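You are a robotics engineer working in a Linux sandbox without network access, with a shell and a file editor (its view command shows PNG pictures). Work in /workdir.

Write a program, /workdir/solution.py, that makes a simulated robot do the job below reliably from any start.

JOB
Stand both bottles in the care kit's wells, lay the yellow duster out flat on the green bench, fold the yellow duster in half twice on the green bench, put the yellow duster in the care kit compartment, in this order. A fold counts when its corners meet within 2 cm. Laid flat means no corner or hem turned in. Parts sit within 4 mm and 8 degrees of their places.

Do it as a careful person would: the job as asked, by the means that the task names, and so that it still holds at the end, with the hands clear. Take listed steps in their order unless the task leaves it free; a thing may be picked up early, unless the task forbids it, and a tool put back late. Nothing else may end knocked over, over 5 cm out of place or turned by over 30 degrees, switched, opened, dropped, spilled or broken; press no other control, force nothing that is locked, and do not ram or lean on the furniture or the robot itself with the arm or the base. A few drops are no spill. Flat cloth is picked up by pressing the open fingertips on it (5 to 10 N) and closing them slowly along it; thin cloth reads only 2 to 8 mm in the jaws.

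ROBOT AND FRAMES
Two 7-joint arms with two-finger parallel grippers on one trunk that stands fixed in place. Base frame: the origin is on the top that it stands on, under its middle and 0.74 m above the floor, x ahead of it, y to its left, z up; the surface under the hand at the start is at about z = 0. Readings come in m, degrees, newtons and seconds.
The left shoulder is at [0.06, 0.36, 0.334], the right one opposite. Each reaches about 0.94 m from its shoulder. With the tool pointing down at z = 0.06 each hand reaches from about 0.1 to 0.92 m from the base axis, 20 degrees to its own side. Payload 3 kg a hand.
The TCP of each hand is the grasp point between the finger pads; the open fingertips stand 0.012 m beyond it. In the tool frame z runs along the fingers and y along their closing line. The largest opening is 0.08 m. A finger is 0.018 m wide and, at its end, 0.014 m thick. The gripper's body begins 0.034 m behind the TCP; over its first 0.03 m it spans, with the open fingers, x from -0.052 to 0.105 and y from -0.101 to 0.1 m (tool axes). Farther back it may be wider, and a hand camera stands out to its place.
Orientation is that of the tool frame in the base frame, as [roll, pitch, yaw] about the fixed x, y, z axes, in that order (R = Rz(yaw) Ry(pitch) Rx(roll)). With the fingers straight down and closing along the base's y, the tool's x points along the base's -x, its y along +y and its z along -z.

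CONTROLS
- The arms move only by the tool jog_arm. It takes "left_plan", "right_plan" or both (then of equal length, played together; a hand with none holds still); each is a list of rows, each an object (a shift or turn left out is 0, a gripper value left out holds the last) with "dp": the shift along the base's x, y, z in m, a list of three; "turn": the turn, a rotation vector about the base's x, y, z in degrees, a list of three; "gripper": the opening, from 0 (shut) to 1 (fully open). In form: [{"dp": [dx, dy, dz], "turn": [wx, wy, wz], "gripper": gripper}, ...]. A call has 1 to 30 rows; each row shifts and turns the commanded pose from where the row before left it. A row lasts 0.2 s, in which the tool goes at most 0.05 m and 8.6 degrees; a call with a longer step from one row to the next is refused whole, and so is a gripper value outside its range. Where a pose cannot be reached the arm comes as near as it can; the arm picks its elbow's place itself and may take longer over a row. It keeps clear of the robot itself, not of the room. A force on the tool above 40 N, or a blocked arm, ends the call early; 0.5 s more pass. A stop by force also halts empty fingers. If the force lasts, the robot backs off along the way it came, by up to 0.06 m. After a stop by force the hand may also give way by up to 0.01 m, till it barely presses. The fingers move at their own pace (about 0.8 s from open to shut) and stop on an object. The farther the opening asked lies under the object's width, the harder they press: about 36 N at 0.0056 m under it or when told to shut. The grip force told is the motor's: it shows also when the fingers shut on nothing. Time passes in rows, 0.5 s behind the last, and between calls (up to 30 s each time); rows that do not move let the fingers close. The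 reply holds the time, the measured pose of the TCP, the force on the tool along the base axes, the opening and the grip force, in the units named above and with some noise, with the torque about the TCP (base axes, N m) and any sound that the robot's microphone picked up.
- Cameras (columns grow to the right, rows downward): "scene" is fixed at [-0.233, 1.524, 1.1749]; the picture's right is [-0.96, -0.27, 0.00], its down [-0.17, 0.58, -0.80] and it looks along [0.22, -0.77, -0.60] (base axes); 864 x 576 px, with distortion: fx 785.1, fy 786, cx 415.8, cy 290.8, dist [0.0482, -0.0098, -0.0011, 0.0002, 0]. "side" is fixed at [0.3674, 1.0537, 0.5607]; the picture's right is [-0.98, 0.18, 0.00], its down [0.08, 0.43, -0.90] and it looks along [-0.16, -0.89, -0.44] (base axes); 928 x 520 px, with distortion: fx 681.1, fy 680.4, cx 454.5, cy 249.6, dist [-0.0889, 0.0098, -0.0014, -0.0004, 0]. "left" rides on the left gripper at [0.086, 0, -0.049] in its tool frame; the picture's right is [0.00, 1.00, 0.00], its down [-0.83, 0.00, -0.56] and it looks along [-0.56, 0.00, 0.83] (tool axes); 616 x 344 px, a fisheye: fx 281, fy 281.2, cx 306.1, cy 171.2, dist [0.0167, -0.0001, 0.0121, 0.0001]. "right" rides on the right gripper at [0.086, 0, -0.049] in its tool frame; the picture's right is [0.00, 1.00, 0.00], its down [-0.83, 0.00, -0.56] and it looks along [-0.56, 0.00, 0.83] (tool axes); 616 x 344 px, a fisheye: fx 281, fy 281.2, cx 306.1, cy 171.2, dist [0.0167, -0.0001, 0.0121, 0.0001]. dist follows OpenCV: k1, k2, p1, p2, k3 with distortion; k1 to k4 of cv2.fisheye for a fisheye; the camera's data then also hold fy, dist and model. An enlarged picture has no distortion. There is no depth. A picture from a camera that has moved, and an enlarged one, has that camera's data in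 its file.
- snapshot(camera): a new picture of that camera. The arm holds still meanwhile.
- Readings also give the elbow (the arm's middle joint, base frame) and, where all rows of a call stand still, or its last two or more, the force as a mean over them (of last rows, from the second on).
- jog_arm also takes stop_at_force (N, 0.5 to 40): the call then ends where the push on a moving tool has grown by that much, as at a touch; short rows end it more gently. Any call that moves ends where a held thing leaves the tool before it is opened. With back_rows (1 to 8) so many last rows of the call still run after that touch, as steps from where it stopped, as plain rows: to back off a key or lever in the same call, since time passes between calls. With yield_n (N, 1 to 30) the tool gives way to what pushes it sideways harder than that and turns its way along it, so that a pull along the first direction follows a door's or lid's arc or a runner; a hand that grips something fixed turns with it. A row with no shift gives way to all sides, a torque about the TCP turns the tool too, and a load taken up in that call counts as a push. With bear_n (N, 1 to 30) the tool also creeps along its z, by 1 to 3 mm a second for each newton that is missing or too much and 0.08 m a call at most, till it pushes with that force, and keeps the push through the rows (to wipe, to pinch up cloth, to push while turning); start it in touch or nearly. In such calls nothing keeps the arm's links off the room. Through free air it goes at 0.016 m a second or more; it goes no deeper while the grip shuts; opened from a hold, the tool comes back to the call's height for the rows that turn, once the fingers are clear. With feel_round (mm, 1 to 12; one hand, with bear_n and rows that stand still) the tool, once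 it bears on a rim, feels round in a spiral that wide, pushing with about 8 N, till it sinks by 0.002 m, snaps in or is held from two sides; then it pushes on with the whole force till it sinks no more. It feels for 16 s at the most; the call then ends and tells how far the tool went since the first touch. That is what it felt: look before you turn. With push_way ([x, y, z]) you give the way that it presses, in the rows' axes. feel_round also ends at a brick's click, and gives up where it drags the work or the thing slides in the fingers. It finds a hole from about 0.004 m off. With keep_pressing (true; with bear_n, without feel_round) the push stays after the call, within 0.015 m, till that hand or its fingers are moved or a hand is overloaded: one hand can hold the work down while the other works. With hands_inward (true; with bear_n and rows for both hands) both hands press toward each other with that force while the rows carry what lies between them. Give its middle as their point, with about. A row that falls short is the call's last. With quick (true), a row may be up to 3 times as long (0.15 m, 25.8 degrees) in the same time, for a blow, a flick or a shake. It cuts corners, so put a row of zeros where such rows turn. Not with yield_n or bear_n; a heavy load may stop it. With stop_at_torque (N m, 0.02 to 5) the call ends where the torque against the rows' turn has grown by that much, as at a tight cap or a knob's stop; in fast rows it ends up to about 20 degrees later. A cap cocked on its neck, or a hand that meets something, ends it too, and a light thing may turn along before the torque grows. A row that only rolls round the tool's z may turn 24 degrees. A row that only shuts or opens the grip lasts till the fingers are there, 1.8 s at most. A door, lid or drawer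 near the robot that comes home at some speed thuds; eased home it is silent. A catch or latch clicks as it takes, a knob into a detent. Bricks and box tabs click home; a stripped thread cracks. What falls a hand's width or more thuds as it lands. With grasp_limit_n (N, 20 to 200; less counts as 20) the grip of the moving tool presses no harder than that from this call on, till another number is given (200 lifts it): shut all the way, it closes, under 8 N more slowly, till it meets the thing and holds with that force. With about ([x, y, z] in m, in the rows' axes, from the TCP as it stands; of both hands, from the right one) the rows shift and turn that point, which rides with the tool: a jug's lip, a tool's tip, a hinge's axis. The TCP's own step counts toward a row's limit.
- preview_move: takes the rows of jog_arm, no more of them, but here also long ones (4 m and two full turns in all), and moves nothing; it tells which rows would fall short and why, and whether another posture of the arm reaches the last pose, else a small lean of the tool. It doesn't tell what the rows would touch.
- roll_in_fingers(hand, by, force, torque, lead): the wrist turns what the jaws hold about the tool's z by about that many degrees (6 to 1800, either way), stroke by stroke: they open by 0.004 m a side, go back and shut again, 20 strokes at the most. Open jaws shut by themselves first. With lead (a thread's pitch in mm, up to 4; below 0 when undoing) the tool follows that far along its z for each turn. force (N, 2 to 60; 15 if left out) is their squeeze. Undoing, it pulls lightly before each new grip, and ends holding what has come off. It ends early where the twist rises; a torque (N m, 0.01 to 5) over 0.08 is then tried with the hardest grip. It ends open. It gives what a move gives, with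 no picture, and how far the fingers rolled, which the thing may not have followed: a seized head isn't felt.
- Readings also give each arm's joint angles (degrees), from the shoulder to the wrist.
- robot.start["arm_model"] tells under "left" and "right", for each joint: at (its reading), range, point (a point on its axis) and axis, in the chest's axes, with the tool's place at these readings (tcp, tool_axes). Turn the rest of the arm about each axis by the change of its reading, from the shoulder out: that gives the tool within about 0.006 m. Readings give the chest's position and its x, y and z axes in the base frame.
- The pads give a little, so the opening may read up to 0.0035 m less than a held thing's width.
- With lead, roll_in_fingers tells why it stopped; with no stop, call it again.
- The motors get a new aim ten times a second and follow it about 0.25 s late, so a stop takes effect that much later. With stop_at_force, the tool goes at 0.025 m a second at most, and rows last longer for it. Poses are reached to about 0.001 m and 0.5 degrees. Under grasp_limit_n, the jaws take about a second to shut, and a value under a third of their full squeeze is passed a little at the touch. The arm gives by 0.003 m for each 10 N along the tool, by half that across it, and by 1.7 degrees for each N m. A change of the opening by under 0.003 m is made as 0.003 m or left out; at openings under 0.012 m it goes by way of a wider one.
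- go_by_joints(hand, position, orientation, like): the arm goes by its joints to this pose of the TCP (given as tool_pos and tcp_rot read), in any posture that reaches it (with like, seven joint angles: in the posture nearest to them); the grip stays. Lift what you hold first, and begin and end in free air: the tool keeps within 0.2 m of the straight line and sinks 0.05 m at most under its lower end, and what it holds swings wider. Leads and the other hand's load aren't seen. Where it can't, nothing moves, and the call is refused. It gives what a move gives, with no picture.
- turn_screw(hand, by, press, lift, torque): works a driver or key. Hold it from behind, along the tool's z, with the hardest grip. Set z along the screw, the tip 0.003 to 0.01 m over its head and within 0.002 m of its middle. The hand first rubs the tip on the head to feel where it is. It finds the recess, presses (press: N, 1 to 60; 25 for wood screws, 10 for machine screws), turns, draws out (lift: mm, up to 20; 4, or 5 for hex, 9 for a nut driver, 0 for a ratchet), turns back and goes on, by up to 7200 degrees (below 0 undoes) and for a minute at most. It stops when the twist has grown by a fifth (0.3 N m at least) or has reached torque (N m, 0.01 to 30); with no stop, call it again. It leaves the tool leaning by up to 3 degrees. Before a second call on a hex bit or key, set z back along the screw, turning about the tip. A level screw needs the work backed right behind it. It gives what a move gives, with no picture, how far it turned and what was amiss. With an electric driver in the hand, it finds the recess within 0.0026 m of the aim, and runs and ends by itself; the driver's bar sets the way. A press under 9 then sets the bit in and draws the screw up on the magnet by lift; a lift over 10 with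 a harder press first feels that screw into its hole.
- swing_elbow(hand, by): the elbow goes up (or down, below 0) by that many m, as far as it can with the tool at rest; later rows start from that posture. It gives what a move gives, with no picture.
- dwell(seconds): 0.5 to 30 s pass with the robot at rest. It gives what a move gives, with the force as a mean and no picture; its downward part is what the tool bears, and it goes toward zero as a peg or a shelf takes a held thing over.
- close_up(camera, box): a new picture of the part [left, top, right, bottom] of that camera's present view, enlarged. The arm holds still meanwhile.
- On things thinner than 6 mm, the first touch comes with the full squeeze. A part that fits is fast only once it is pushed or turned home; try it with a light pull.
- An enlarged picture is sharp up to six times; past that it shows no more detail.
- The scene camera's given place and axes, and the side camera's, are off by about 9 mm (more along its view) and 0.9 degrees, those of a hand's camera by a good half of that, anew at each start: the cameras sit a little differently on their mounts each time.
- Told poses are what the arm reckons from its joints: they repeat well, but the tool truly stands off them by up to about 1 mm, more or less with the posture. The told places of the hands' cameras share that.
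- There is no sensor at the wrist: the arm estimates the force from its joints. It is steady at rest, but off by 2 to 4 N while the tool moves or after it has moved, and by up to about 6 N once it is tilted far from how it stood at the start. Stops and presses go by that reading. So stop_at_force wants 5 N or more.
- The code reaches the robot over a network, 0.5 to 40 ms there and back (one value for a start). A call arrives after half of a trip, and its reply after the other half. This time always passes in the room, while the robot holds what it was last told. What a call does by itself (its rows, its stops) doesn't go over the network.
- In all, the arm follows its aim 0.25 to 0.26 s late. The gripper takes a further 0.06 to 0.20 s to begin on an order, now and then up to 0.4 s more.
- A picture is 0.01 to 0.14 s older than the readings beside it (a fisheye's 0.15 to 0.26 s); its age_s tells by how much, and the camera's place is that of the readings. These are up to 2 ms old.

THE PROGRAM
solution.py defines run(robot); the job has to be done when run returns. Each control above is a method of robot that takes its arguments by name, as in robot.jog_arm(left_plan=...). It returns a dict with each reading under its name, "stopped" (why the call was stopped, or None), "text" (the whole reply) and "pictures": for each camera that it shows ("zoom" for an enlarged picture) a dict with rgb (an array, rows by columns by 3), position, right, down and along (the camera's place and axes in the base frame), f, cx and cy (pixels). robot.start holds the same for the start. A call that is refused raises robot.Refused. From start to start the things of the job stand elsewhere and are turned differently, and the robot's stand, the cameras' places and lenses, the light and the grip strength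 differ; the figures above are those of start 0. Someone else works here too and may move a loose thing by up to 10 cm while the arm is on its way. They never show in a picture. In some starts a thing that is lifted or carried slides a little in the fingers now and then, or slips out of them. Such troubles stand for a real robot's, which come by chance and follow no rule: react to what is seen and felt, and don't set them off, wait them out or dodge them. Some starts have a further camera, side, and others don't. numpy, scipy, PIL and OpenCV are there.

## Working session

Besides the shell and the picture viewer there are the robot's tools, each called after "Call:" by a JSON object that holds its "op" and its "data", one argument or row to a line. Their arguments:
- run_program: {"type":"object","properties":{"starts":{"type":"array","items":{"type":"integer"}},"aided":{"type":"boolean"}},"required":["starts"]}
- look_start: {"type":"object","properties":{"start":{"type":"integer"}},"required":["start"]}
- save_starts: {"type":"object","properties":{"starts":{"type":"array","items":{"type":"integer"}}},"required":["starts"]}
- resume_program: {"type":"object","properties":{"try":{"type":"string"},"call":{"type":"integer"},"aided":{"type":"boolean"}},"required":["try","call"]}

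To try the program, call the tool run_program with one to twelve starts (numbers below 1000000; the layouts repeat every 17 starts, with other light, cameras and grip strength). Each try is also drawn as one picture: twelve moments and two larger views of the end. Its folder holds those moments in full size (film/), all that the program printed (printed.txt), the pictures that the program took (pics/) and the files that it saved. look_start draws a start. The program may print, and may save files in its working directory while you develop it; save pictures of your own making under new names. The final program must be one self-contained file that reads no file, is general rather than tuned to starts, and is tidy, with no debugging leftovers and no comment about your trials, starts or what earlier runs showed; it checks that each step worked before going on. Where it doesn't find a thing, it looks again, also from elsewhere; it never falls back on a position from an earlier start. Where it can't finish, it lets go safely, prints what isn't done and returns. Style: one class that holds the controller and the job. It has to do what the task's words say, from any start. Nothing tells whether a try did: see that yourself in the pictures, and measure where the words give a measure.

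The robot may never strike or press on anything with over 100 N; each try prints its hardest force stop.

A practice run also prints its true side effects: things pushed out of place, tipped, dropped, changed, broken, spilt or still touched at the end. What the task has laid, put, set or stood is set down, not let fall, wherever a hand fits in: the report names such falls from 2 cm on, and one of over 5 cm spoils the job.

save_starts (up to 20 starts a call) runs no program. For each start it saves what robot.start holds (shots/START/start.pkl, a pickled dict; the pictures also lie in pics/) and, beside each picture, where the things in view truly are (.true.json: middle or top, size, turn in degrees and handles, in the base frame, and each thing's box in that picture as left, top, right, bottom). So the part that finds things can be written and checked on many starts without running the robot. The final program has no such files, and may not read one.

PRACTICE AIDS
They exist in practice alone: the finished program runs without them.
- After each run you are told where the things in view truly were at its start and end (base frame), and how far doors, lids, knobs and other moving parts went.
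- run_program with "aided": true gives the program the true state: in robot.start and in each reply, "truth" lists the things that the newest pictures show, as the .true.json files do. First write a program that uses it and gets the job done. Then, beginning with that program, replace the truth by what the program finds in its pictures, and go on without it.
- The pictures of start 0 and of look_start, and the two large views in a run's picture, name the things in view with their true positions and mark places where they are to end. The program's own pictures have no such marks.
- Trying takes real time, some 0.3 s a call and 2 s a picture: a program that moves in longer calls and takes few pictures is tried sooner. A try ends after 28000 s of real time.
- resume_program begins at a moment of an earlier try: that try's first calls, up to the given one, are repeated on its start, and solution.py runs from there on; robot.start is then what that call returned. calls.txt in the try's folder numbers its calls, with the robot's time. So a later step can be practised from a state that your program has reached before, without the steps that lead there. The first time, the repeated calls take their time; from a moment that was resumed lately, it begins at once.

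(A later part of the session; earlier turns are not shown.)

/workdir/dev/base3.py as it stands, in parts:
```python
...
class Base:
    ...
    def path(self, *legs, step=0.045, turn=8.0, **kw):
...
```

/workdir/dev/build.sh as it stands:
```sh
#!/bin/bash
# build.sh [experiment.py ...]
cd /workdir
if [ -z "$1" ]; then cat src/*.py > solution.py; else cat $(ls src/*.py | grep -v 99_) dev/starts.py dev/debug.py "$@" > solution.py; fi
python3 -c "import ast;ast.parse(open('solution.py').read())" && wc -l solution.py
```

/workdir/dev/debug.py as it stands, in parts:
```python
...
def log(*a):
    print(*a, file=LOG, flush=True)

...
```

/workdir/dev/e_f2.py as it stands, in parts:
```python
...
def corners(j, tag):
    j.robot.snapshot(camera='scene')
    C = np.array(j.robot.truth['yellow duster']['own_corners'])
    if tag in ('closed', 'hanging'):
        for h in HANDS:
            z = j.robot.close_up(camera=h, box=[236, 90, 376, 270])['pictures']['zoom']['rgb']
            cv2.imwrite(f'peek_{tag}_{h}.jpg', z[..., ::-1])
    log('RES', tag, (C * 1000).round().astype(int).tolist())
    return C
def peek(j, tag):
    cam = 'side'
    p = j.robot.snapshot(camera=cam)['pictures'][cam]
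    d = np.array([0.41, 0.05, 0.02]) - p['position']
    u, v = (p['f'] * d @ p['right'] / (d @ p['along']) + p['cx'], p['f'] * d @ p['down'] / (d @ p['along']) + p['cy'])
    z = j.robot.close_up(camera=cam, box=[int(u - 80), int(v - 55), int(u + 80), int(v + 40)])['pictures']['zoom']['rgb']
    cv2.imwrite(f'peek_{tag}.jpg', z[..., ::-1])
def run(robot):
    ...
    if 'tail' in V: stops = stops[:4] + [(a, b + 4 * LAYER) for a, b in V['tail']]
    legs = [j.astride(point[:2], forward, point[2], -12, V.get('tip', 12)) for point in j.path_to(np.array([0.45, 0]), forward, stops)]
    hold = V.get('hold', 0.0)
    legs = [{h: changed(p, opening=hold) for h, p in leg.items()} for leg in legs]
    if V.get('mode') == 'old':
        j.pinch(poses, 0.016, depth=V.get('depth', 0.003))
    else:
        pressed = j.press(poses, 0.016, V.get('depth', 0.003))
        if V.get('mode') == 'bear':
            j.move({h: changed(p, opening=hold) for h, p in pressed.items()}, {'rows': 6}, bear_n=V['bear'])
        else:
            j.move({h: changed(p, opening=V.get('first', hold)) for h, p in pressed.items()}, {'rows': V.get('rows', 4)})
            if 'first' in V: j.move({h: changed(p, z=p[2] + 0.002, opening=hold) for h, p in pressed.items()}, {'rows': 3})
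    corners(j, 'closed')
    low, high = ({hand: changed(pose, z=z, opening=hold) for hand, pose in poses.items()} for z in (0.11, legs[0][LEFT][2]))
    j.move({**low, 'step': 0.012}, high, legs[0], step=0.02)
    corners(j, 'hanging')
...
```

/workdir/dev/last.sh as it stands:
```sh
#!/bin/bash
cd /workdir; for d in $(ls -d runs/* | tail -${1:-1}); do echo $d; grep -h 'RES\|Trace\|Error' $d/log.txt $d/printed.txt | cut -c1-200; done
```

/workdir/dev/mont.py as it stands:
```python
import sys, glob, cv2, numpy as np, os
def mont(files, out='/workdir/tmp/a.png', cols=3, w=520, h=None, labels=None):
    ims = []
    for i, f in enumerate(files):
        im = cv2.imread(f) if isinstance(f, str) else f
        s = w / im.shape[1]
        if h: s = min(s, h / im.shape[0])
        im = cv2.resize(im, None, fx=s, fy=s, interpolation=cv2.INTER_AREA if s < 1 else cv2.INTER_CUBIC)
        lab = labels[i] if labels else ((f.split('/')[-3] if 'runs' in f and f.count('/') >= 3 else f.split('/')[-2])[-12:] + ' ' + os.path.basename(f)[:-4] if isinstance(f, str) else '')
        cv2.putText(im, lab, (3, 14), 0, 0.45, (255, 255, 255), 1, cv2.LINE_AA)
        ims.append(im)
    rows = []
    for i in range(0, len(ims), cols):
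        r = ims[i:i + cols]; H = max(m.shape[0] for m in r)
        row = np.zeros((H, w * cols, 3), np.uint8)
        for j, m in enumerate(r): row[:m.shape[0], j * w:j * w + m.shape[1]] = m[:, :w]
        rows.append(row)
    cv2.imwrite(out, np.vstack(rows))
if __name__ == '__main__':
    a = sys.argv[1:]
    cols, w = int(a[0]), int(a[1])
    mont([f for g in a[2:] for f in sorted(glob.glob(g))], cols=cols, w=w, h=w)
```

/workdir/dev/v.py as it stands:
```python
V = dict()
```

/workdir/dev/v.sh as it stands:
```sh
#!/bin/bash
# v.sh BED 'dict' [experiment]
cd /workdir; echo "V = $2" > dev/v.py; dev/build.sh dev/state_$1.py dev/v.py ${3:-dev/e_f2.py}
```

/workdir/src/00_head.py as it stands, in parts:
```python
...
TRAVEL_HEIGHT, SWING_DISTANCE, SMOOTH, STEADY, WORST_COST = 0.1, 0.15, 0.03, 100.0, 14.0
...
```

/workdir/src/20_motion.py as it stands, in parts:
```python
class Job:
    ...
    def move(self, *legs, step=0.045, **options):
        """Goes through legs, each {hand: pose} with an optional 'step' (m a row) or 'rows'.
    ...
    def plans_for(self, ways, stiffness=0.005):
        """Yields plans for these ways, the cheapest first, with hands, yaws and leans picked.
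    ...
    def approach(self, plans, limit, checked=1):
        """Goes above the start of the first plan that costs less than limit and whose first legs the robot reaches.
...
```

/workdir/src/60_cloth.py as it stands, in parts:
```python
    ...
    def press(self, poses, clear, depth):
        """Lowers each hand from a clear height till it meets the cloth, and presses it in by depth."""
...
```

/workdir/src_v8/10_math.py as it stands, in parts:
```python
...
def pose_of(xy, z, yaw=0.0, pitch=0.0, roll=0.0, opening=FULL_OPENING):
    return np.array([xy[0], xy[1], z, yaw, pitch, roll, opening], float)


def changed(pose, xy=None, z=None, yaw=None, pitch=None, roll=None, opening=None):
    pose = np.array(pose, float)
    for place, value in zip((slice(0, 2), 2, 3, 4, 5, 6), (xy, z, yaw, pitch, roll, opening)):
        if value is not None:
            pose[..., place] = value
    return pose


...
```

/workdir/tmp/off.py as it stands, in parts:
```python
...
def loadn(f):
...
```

View /workdir/tmp/a.png

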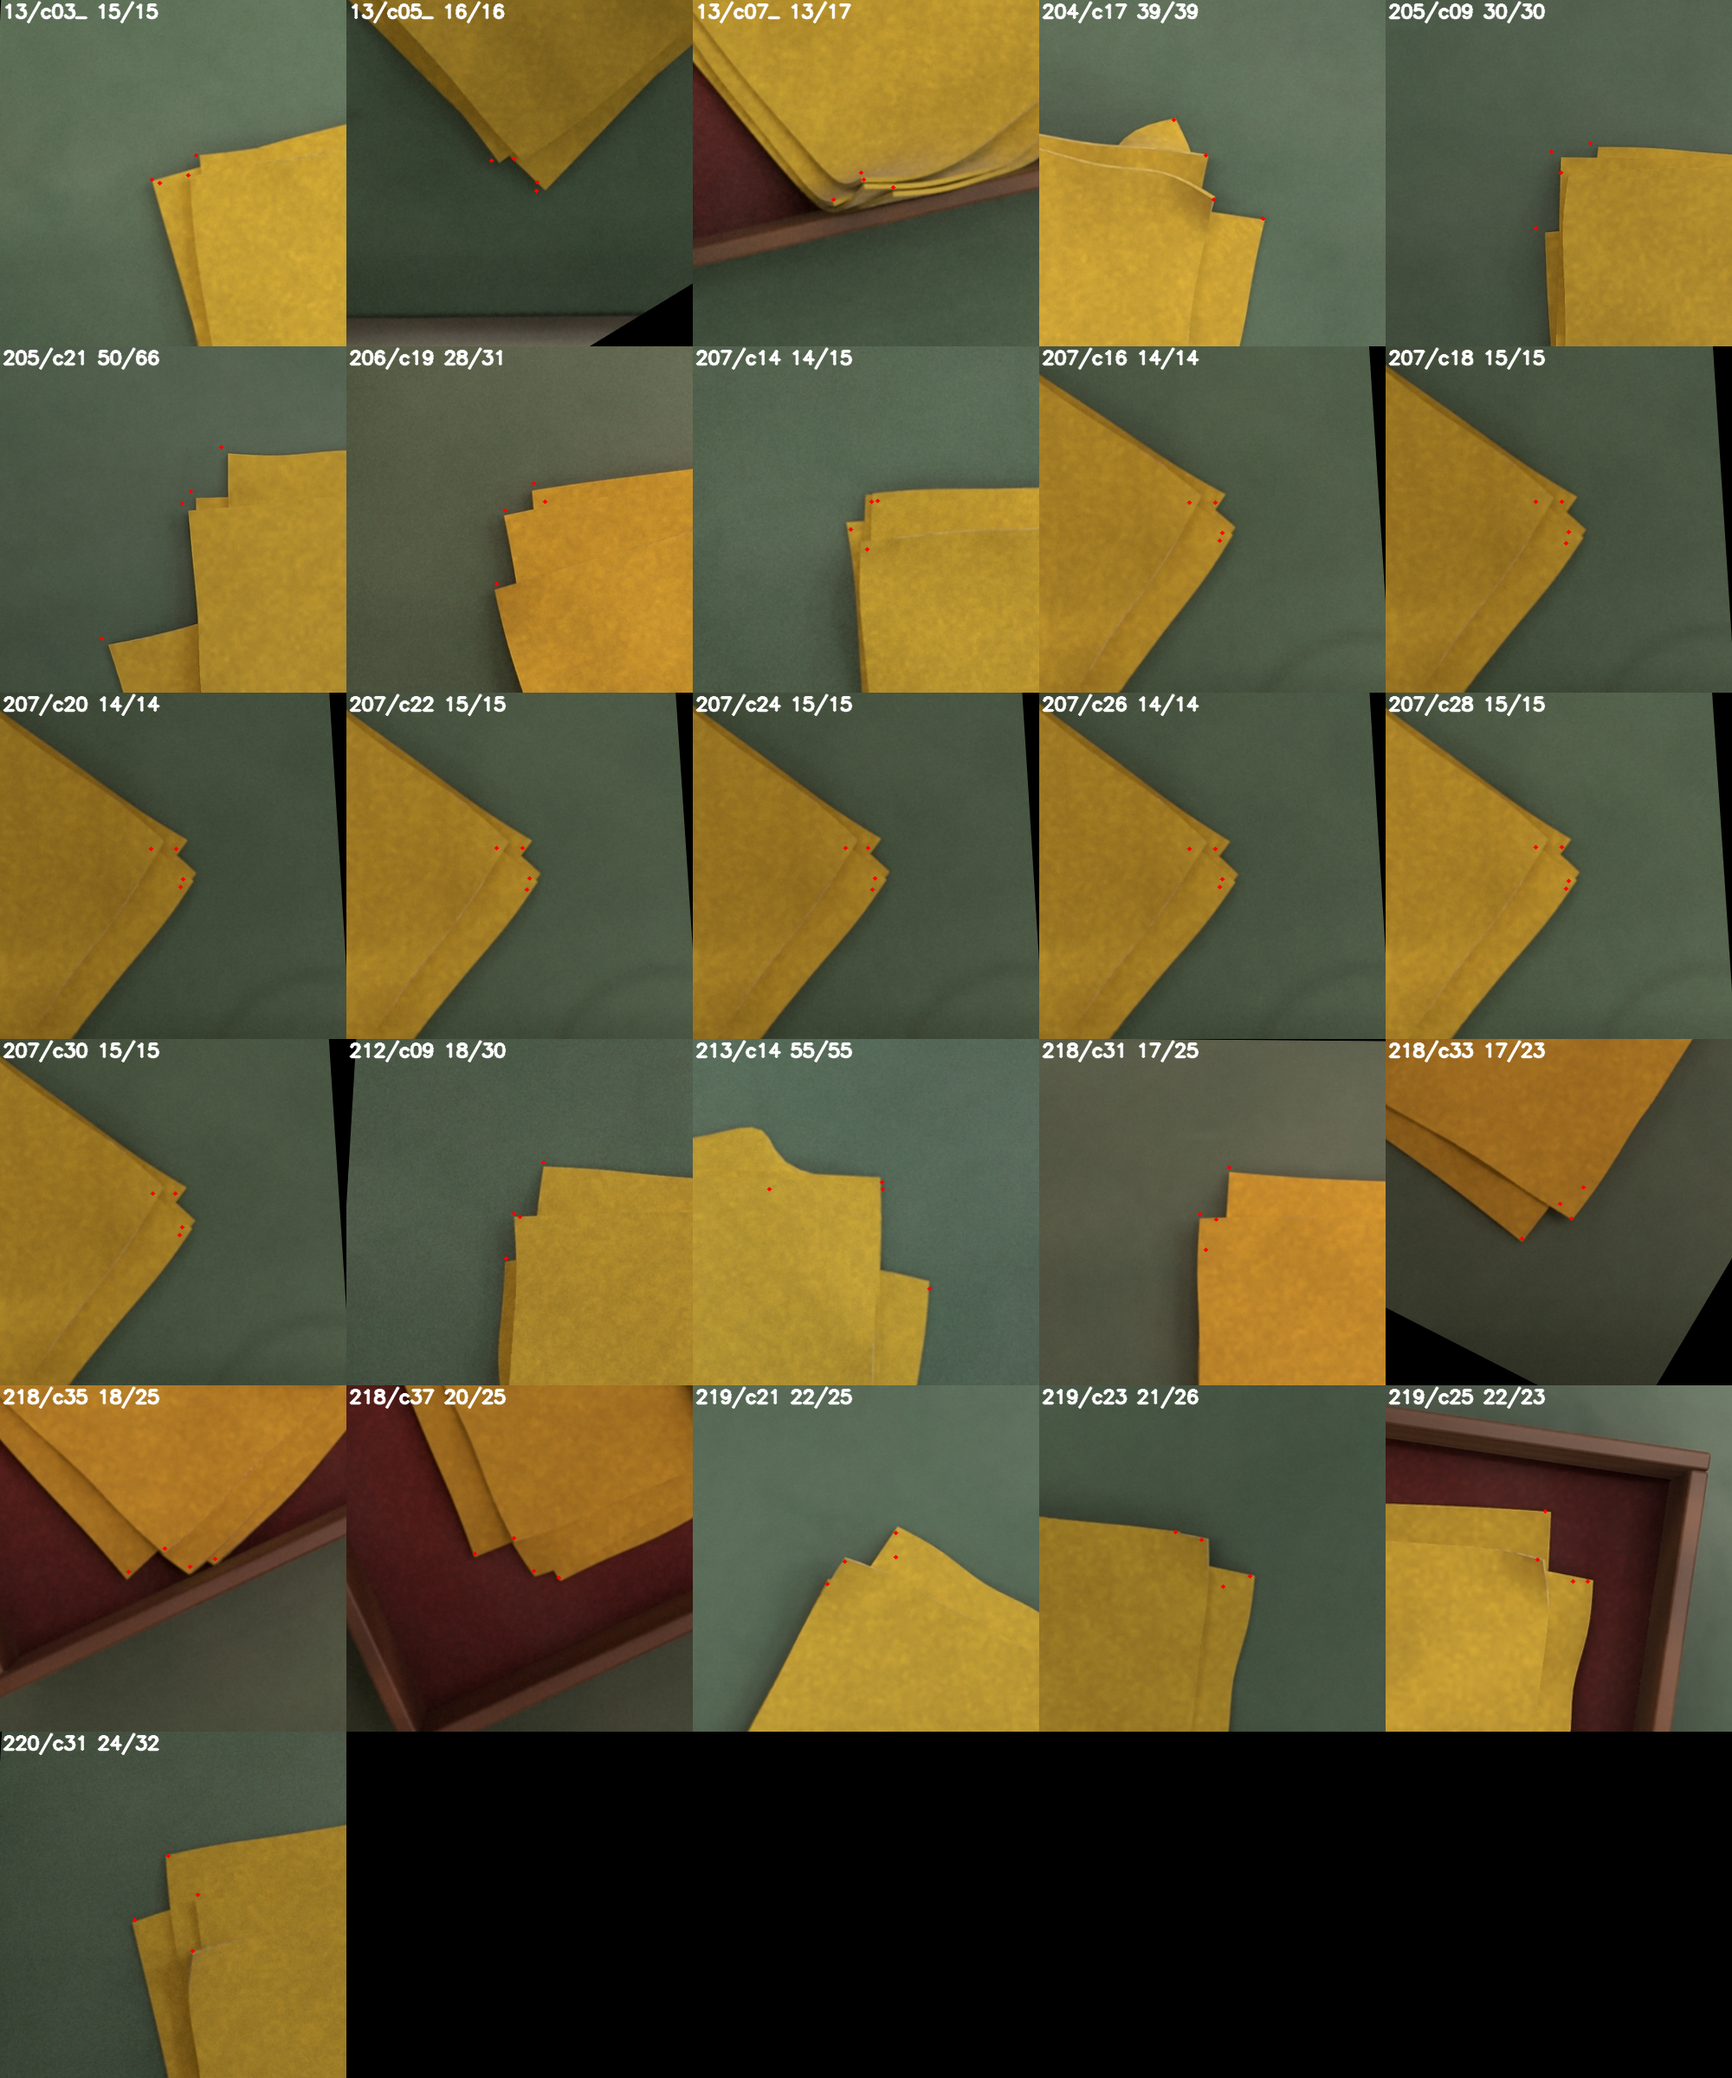

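```bash
cd /workdir; sed -i "s/box=\[236, 90, 376, 270\]/box=[246, 200, 366, 344]/" dev/e_f2.py; dev/v.sh 212 "dict(hold=0.005, w=(0.079, 0.079), rows=1)"
```

```text
1942 solution.py
```

Call:
{"op": "resume_program", "data": {
  "try": "076_start212",
  "call": 186,
  "aided": true
}}

```text
start 212: the program ran to its end; ended at 364 s after 19 calls; force stops 0; side effects: none; picture: runs/083_start212/film.png
truly, at the start (base frame, m): wooden care kit middle [0.303, -0.425, 0.015], turned 30.0 degrees; white polish bottle middle [0.646, -0.447, 0.057], turned -132.0 degrees; yellow oil bottle middle [0.576, -0.248, 0.049], turned 68.0 degrees; yellow duster middle [0.407, 0.247, 0.021], its own corners [[0.348, 0.268, 0.004], [0.374, 0.178, 0.001], [0.377, 0.252, 0.054], [0.409, 0.375, 0.013]], 18% lying open; green bench top [0.338, -0.09, 0.0], turned 90.0 degrees; care kit compartment top [0.275, -0.441, 0.005], turned 30.0 degrees; hand brush middle [0.67, -0.11, 0.039], turned -86.0 degrees; small enamel tin middle [0.675, 0.3, 0.036], turned -120.0 degrees
truly, at the end (base frame, m): wooden care kit middle [0.303, -0.425, 0.015], turned 30.0 degrees; white polish bottle middle [0.367, -0.335, 0.062], turned 18.0 degrees; yellow oil bottle middle [0.413, -0.418, 0.054], turned 68.0 degrees; yellow duster middle [0.392, -0.009, 0.004], its own corners [[0.319, -0.076, 0.001], [0.322, -0.072, 0.001], [0.339, -0.083, 0.003], [0.327, -0.098, 0.001]], 27% lying open; green bench top [0.338, -0.09, 0.0], turned 90.0 degrees; hand brush middle [0.67, -0.11, 0.039], turned -86.0 degrees; small enamel tin middle [0.675, 0.3, 0.036], turned -120.0 degrees; wood stain tin middle [0.66, 0.41, 0.059], turned -80.0 degrees
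```

```bash
cd /workdir; dev/v.sh 212 "dict(hold=0.005, w=(0.05, 0.05), rows=1)"
```

```text
1942 solution.py
```

Call:
{"op": "resume_program", "data": {
  "try": "076_start212",
  "call": 186,
  "aided": true
}}

```text
start 212: the program ran to its end; ended at 363 s after 18 calls; force stops 0; side effects: none; picture: runs/084_start212/film.png
truly, at the start (base frame, m): wooden care kit middle [0.303, -0.425, 0.015], turned 30.0 degrees; white polish bottle middle [0.646, -0.447, 0.057], turned -132.0 degrees; yellow oil bottle middle [0.576, -0.248, 0.049], turned 68.0 degrees; yellow duster middle [0.407, 0.247, 0.021], its own corners [[0.348, 0.268, 0.004], [0.374, 0.178, 0.001], [0.377, 0.252, 0.054], [0.409, 0.375, 0.013]], 18% lying open; green bench top [0.338, -0.09, 0.0], turned 90.0 degrees; care kit compartment top [0.275, -0.441, 0.005], turned 30.0 degrees; hand brush middle [0.67, -0.11, 0.039], turned -86.0 degrees; small enamel tin middle [0.675, 0.3, 0.036], turned -120.0 degrees
truly, at the end (base frame, m): wooden care kit middle [0.303, -0.425, 0.015], turned 30.0 degrees; white polish bottle middle [0.367, -0.335, 0.062], turned 18.0 degrees; yellow oil bottle middle [0.413, -0.418, 0.054], turned 68.0 degrees; yellow duster middle [0.378, -0.003, 0.005], its own corners [[0.295, -0.069, 0.019], [0.312, -0.062, 0.003], [0.32, -0.084, 0.006], [0.305, -0.076, 0.016]], 27% lying open; green bench top [0.338, -0.09, 0.0], turned 90.0 degrees; hand brush middle [0.67, -0.11, 0.039], turned -86.0 degrees; small enamel tin middle [0.675, 0.3, 0.036], turned -120.0 degrees; wood stain tin middle [0.66, 0.41, 0.059], turned -80.0 degrees
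```

```bash
cd /workdir; dev/last.sh 2; for d in $(ls -d runs/* | tail -2); do grep '^  #\(5\|9\) \|!!' $d/log.txt | cut -c1-190; done; python3 dev/mont.py 4 400 $(for d in $(ls -d runs/* | tail -2); do ls $d/peek_*.jpg; done)
```

```text
runs/083_start212
RES variant {'hold': 0.005, 'w': (0.079, 0.079), 'rows': 1}
RES closed [[266, -54, 1], [528, -54, 1], [528, -54, 5], [280, -58, 3]]
RES hanging [[220, -79, 15], [241, -77, 45], [243, -80, 51], [229, -90, 51]]
RES laid [[319, -76, 1], [322, -72, 1], [339, -83, 3], [327, -98, 1]]
RES RESULT [ 5. 19. 20. 23. 21. 26.] rt 106
runs/084_start212
RES variant {'hold': 0.005, 'w': (0.05, 0.05), 'rows': 1}
RES closed [[267, -55, 1], [543, -54, 1], [543, -54, 5], [274, -56, 3]]
RES hanging [[204, -68, 33], [224, -67, 32], [222, -79, 51], [202, -76, 48]]
RES laid [[295, -69, 19], [312, -62, 3], [320, -84, 6], [305, -76, 16]]
RES RESULT [24. 20. 24. 13. 32. 20.] rt 94
  !! stopped in row 7 (left hand): the force on the tool changed by as much as was asked; the commanded pose now lies on the row's line, as far along as the tool got [] q=[-2.2, 31.2, 34.6, 
  !! stopped in row 7 (right hand): the force on the tool changed by as much as was asked; the commanded pose now lies on the row's line, as far along as the tool got [] q=[-2.2, 31.2, 34.7,
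  #5 jog_arm rt=29 t=350.0 | l2 [0.4065, 0.0892, 0.0164] F=[1.0, -0.3, 0.0] o=0.0064 g=14.7 | r2 [0.4051, -0.0338, 0.0174] F=[2.7, -0.6, 1.2] o=0.0052 g=1.0
  !! stopped in row 2 (right hand): the held thing left the tool; the commanded pose is now the measured one [] q=[-2.0, 31.3, 34.6, 150.3, 13.2, -5.5, -76.8] [36.6, 28.4, 11.8, 137.0, 74.0,
  #9 close_up rt=39 t=None
  !! stopped in row 7 (left hand): the force on the tool changed by as much as was asked; the commanded pose now lies on the row's line, as far along as the tool got [] q=[-2.2, 31.2, 34.7, 
  !! stopped in row 7 (right hand): the force on the tool changed by as much as was asked; the commanded pose now lies on the row's line, as far along as the tool got [] q=[-2.3, 31.2, 34.7,
  #5 jog_arm rt=27 t=349.9 | l2 [0.4066, 0.0895, 0.0161] F=[1.6, 0.0, 7.3] o=0.0048 g=13.9 | r2 [0.4053, -0.0338, 0.0171] F=[1.5, 0.2, 8.0] o=0.0048 g=0.8
  #9 jog_arm rt=58 t=355.2 | l23 [0.2314, 0.0624, 0.2011] F=[2.5, -1.9, -1.8] o=0.0052 g=2.3 | r23 [0.2304, -0.062, 0.2015] F=[2.2, 1.0, -0.8] o=0.0048 g=0.7
```

View /workdir/tmp/a.png

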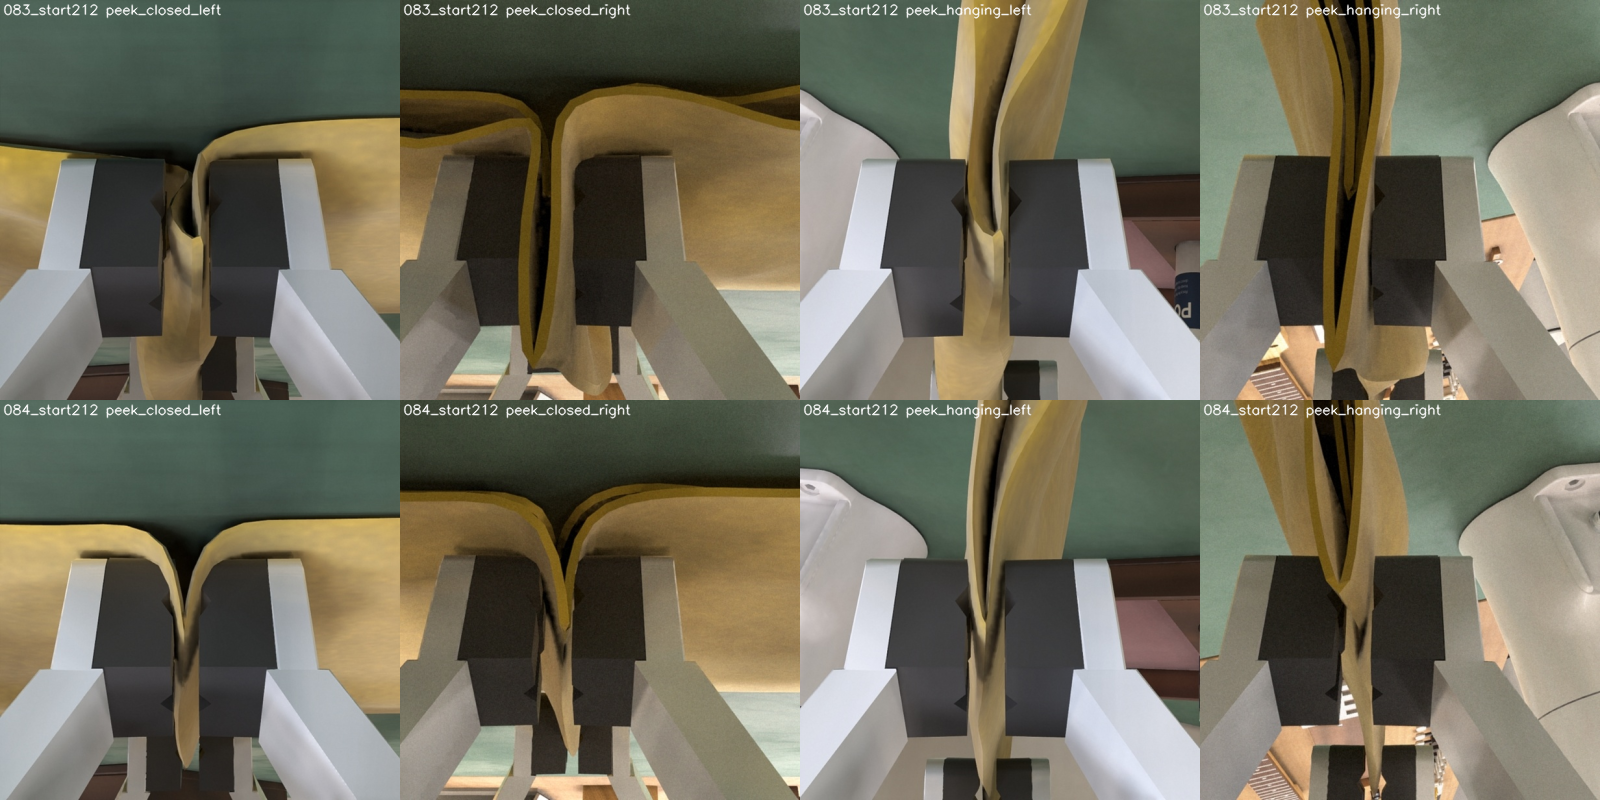

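```bash
cd /workdir; sed -i "s/if tag in ('closed', 'hanging'):/if tag in ('hanging',):/" dev/e_f2.py; sed -i "s/        if V.get('mode') == 'bear':/        log('RES torque', [(j.state[h + '_wrist_force'], j.state[h + '_torque'], j.measured(h)[4:6]) for h in HANDS])\n        if V.get('mode') == 'bear':/" dev/e_f2.py; dev/v.sh 212 "dict(w=(0.079, 0.079), rows=1, depth=0.006)"
```

```text
1943 solution.py
```

Call:
{"op": "resume_program", "data": {
  "try": "076_start212",
  "call": 186,
  "aided": true
}}

```text
start 212: the program ran to its end; ended at 365 s after 16 calls; force stops 0; side effects: none; picture: runs/085_start212/film.png
truly, at the start (base frame, m): wooden care kit middle [0.303, -0.425, 0.015], turned 30.0 degrees; white polish bottle middle [0.646, -0.447, 0.057], turned -132.0 degrees; yellow oil bottle middle [0.576, -0.248, 0.049], turned 68.0 degrees; yellow duster middle [0.407, 0.247, 0.021], its own corners [[0.348, 0.268, 0.004], [0.374, 0.178, 0.001], [0.377, 0.252, 0.054], [0.409, 0.375, 0.013]], 18% lying open; green bench top [0.338, -0.09, 0.0], turned 90.0 degrees; care kit compartment top [0.275, -0.441, 0.005], turned 30.0 degrees; hand brush middle [0.67, -0.11, 0.039], turned -86.0 degrees; small enamel tin middle [0.675, 0.3, 0.036], turned -120.0 degrees
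truly, at the end (base frame, m): wooden care kit middle [0.303, -0.425, 0.015], turned 30.0 degrees; white polish bottle middle [0.367, -0.335, 0.062], turned 18.0 degrees; yellow oil bottle middle [0.413, -0.418, 0.054], turned 68.0 degrees; yellow duster middle [0.409, -0.013, 0.004], its own corners [[0.332, -0.093, 0.003], [0.338, -0.089, 0.001], [0.349, -0.092, 0.001], [0.356, -0.102, 0.006]], 27% lying open; green bench top [0.338, -0.09, 0.0], turned 90.0 degrees; hand brush middle [0.67, -0.11, 0.039], turned -86.0 degrees; small enamel tin middle [0.675, 0.3, 0.036], turned -120.0 degrees; wood stain tin middle [0.66, 0.41, 0.059], turned -80.0 degrees
```

```bash
cd /workdir; dev/v.sh 212 "dict(w=(0.074, 0.074), rows=1, depth=0.006)"
```

```text
1943 solution.py
```

Call:
{"op": "resume_program", "data": {
  "try": "076_start212",
  "call": 186,
  "aided": true
}}

```text
start 212: the program ran to its end; ended at 366 s after 16 calls; force stops 0; side effects: none; picture: runs/086_start212/film.png
truly, at the start (base frame, m): wooden care kit middle [0.303, -0.425, 0.015], turned 30.0 degrees; white polish bottle middle [0.646, -0.447, 0.057], turned -132.0 degrees; yellow oil bottle middle [0.576, -0.248, 0.049], turned 68.0 degrees; yellow duster middle [0.407, 0.247, 0.021], its own corners [[0.348, 0.268, 0.004], [0.374, 0.178, 0.001], [0.377, 0.252, 0.054], [0.409, 0.375, 0.013]], 18% lying open; green bench top [0.338, -0.09, 0.0], turned 90.0 degrees; care kit compartment top [0.275, -0.441, 0.005], turned 30.0 degrees; hand brush middle [0.67, -0.11, 0.039], turned -86.0 degrees; small enamel tin middle [0.675, 0.3, 0.036], turned -120.0 degrees
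truly, at the end (base frame, m): wooden care kit middle [0.303, -0.425, 0.015], turned 30.0 degrees; white polish bottle middle [0.367, -0.335, 0.062], turned 18.0 degrees; yellow oil bottle middle [0.413, -0.418, 0.054], turned 68.0 degrees; yellow duster middle [0.403, -0.008, 0.008], its own corners [[0.319, -0.076, 0.001], [0.349, -0.072, 0.003], [0.364, -0.078, 0.001], [0.327, -0.08, 0.012]], 24% lying open; green bench top [0.338, -0.09, 0.0], turned 90.0 degrees; hand brush middle [0.67, -0.11, 0.039], turned -86.0 degrees; small enamel tin middle [0.675, 0.3, 0.036], turned -120.0 degrees; wood stain tin middle [0.66, 0.41, 0.059], turned -80.0 degrees
```

```bash
cd /workdir; dev/last.sh 2; for d in $(ls -d runs/* | tail -2); do grep '^  #\(5\) \|!!' $d/log.txt | grep -v 'as much as was asked' | cut -c1-190; done; python3 dev/mont.py 4 400 $(for d in $(ls -d runs/* | tail -2); do ls $d/peek_*.jpg; done)
```

```text
runs/085_start212
RES variant {'w': (0.079, 0.079), 'rows': 1, 'depth': 0.006}
RES torque [([-4.1, 0.7, 24.7], [0.27, 0.73, -0.07], array([-17.9  ,  -0.097])), ([2.2, 1.0, 8.8], [-0.21, -0.11, 0.06], array([-17.9,   0. ]))]
RES closed [[283, -54, 1], [528, -53, 1], [529, -53, 5], [297, -58, 3]]
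RES hanging [[235, -78, 39], [244, -79, 45], [248, -83, 52], [217, -76, 60]]
RES laid [[332, -93, 3], [338, -89, 1], [349, -92, 1], [356, -102, 6]]
RES RESULT [ 7. 13. 11. 26. 17. 23.] rt 131
runs/086_start212
RES variant {'w': (0.074, 0.074), 'rows': 1, 'depth': 0.006}
RES torque [([-3.5, 3.1, 25.2], [0.22, 0.77, -0.14], array([-17.8  ,  -0.097])), ([3.3, 1.1, 11.1], [-0.29, 0.07, 0.16], array([-17.9,   0. ]))]
RES closed [[281, -52, 1], [528, -53, 1], [529, -53, 6], [291, -55, 3]]
RES hanging [[227, -82, 47], [242, -79, 48], [246, -84, 56], [224, -85, 58]]
RES laid [[319, -76, 1], [349, -72, 3], [364, -78, 1], [327, -80, 12]]
RES RESULT [30. 39. 16. 14. 45. 25.] rt 128
  #5 jog_arm rt=53 t=352.6 | l2 [0.4062, 0.0894, 0.0158] F=[-4.9, 3.0, 35.0] o=0.0036 g=34.2 | r2 [0.4051, -0.034, 0.0172] F=[1.8, 1.3, 11.6] o=0.0064 g=14.0
  #5 jog_arm rt=41 t=349.4 | l2 [0.4066, 0.0898, 0.0162] F=[1.3, -2.0, 1.6] o=0.0036 g=34.7 | r2 [0.4058, -0.0333, 0.0168] F=[-0.7, -0.6, 20.0] o=0.0056 g=22.7
```

View /workdir/tmp/a.png

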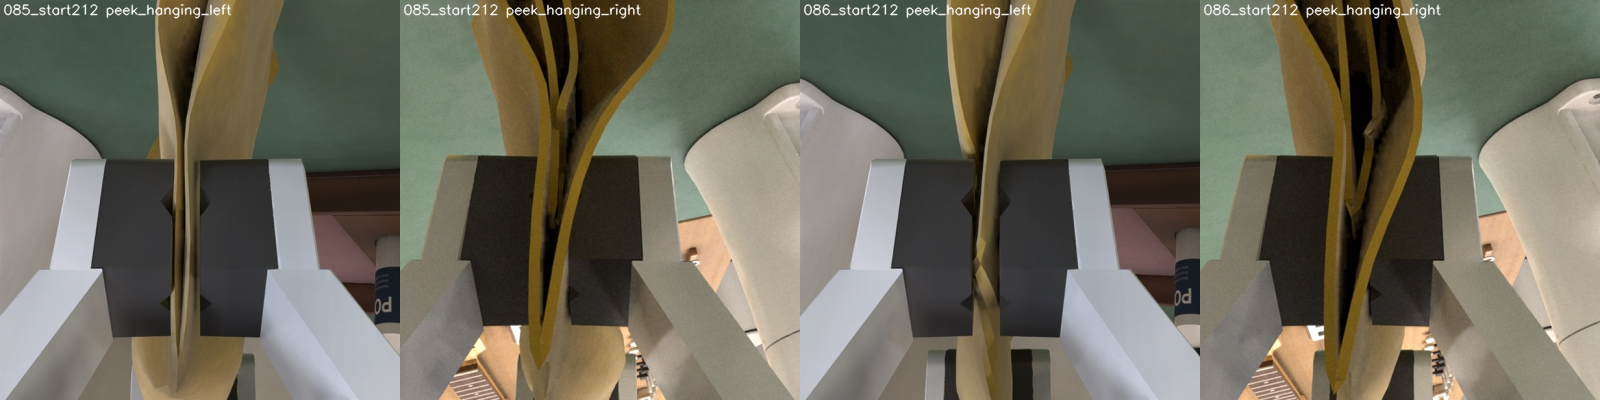

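```bash
cd /workdir; python3 - <<'EOF'
s=open('dev/e_f2.py').read()
s=s.replace("if tag in ('hanging',):","if tag in ():")
s+='''    if V.get('square'):
        j.duster = dict(area=0); j.note = lambda *a, **k: None
        for k in range(V['square']):
            y = C[:, 1].min() + 0.016
            x0, x1 = C[:, 0].min() - 0.02, C[:, 0].max() - 0.009 + V.get('over', 0.0)
            track = np.array([pose_of((x, y), 0.014, 0, opening=0.006) for x in (x0, x1)])
            legs = j.approach(j.plans_for([(0, [track], [0])], STEADY), 50)[1]
            (hand, pose), = j.press(legs[0], 0.01, 0.0003).items()
            log('RES push', hand, pose, j.state[hand + '_wrist_force'])
            j.move({hand: changed(legs[1][hand], z=pose[2])}, {'rows': 2}, step=V.get('pace', 0.004))
            corners(j, 'pushed'); peek(j, f'a{k}')
            j.move({hand: changed(j.aim[hand], j.aim[hand][:2] - [0.015, 0], pose[2] + 0.002)}, {hand: changed(j.aim[hand], j.aim[hand][:2] - [0.02, 0], 0.1)}, step=0.02)
            C = corners(j, 'left'); peek(j, f'b{k}')
            D = np.linalg.norm(C[:, None] - C, axis=2) * 1000
            log('RES RESULT', np.round([D[0, 1], D[2, 3], D[1, 2], D[3, 0], D[0, 2], D[1, 3]]), 'rt', round(time.time() - j.robot.t0))
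'''
s=s.replace("d = np.array([0.41, 0.05, 0.02])","d = np.array([0.38, -0.03, 0.02])").replace("[int(u - 80), int(v - 55), int(u + 80), int(v + 40)]","[int(u - 60), int(v - 35), int(u + 60), int(v + 35)]")
open('dev/e_f2.py','w').write(s)
EOF
dev/v.sh 212 "dict(rows=1, depth=0.004, square=2)"
```

```text
1958 solution.py
```

Call:
{"op": "resume_program", "data": {
  "try": "076_start212",
  "call": 186,
  "aided": true
}}

```text
start 212: the program ran to its end; ended at 389 s after 43 calls; force stops 0; side effects: none; picture: runs/087_start212/film.png
truly, at the start (base frame, m): wooden care kit middle [0.303, -0.425, 0.015], turned 30.0 degrees; white polish bottle middle [0.646, -0.447, 0.057], turned -132.0 degrees; yellow oil bottle middle [0.576, -0.248, 0.049], turned 68.0 degrees; yellow duster middle [0.407, 0.247, 0.021], its own corners [[0.348, 0.268, 0.004], [0.374, 0.178, 0.001], [0.377, 0.252, 0.054], [0.409, 0.375, 0.013]], 18% lying open; green bench top [0.338, -0.09, 0.0], turned 90.0 degrees; care kit compartment top [0.275, -0.441, 0.005], turned 30.0 degrees; hand brush middle [0.67, -0.11, 0.039], turned -86.0 degrees; small enamel tin middle [0.675, 0.3, 0.036], turned -120.0 degrees
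truly, at the end (base frame, m): wooden care kit middle [0.303, -0.425, 0.015], turned 30.0 degrees; white polish bottle middle [0.367, -0.335, 0.062], turned 18.0 degrees; yellow oil bottle middle [0.413, -0.418, 0.054], turned 68.0 degrees; yellow duster middle [0.408, -0.006, 0.005], its own corners [[0.326, -0.081, 0.001], [0.328, -0.063, 0.001], [0.339, -0.07, 0.001], [0.329, -0.077, 0.003]], 26% lying open; green bench top [0.338, -0.09, 0.0], turned 90.0 degrees; care kit compartment top [0.275, -0.441, 0.005], turned 30.0 degrees; hand brush middle [0.67, -0.11, 0.039], turned -86.0 degrees
```

```bash
cd /workdir; dev/last.sh 1; d=$(ls -d runs/* | tail -1); python3 dev/mont.py 2 700 $d/peek_*.jpg
```

```text
runs/087_start212
RES variant {'rows': 1, 'depth': 0.004, 'square': 2}
RES torque [([2.1, -1.1, 2.8], [0.08, 0.12, -0.08], array([-17.8,  -0. ])), ([3.4, 1.1, 9.4], [-0.29, 0.13, 0.12], array([-17.8,   0. ]))]
RES closed [[281, -53, 1], [528, -54, 1], [529, -54, 6], [289, -53, 3]]
RES hanging [[226, -96, 53], [241, -78, 48], [244, -83, 56], [224, -88, 59]]
RES laid [[323, -82, 1], [327, -64, 1], [339, -71, 1], [329, -77, 4]]
RES RESULT [18. 12. 14.  8. 19. 13.] rt 132
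RES push left [ 0.303 -0.066  0.013  0.    10.     0.     0.006] [1.9, -1.9, -0.9]
RES pushed [[340, -81, 4], [339, -64, 1], [342, -69, 4], [340, -76, 8]]
RES left [[326, -81, 1], [328, -63, 1], [339, -70, 1], [329, -77, 3]]
RES RESULT [18. 12. 13.  5. 17. 14.] rt 161
RES push left [ 0.306 -0.065  0.013  0.    10.     0.     0.006] [1.0, -1.5, -1.7]
RES pushed [[340, -80, 4], [340, -63, 1], [342, -69, 6], [340, -76, 8]]
RES left [[326, -81, 1], [328, -63, 1], [339, -70, 1], [329, -77, 3]]
RES RESULT [18. 12. 13.  5. 17. 14.] rt 182
```

View /workdir/tmp/a.png

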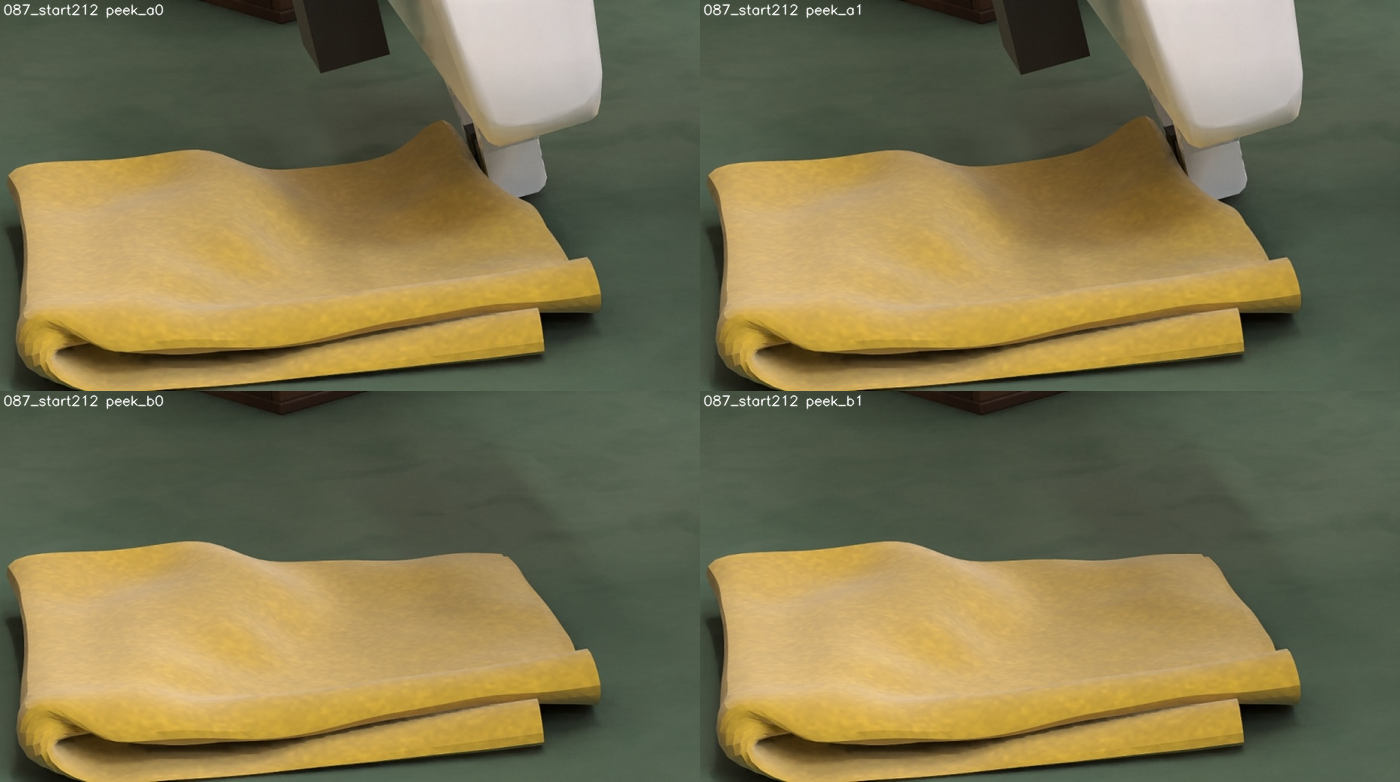

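```bash
cd /workdir; sed -n '/def cloth_mask/,/def find_kit/p' src/30_seeing.py; cat > tmp/fc.py <<'EOF'
import sys; from off import *
import re
rows=[]
for d in sorted(sum((glob.glob(g) for g in ['../runs/07[3-6]*']),[])):
    if not os.path.exists(d+'/log.txt'): continue
    for l in open(d+'/log.txt'):
        if l.startswith('RES note') and l.split()[3] in ('F1','F2','IN','before'):
            f=f"{d}/n{int(l.split()[2]):02d}.pkl"
            if '207' in f and int(l.split()[2])>17: continue
            j,du,raw=loadn(f)
            rows.append((f[8:],l.split()[3],{k:v for k,v in du.items() if k not in('view','corners')},np.array(raw['truth']['own_corners'])))
            print(f,du['view']['rgb'].shape) if len(rows)==1 else 0
pickle.dump(rows,open('folds.pkl','wb')); print(len(rows))
EOF
cd tmp; python3 fc.py
```

```text
    def cloth_mask(self, view, cell):
        """The duster's silhouette on the map, in cells of this size."""
        shape = np.rint(np.array(MAP_SHAPE) * MAP_CELL / cell).astype(int)
        yellow = top_view(view, view['yellow'], MAP_ORIGIN, shape, cell, 0.002) > 0.5
        bench = top_view(view, view['bench'], MAP_ORIGIN, shape, cell, 0.002) > 0.5
        if self.kit is not None:
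            bench = cv2.fillPoly(bench.astype(np.uint8), [self.kit_outline(cell)], 1)
        count, parts, stats, _ = cv2.connectedComponentsWithStats(yellow.astype(np.uint8))
        mask = np.zeros(shape, np.uint8)
        for part in 1 + np.argsort(-stats[1:, cv2.CC_STAT_AREA])[:min(count - 1, 4)]:
            piece = (parts == part).astype(np.uint8)
            rim = cv2.dilate(piece, disc(round(0.01 / cell))) > cv2.dilate(piece, disc(round(0.004 / cell)))
            if piece.sum() * cell ** 2 > 0.004 and bench[rim].mean() > 0.4:
                outlines, _ = cv2.findContours(piece, cv2.RETR_EXTERNAL, cv2.CHAIN_APPROX_NONE)
                return cv2.drawContours(mask, outlines, -1, 1, -1)
        return mask

    def find_kit(self, views):
../runs/073_start100/n10.pkl (616, 616, 3)
131
```

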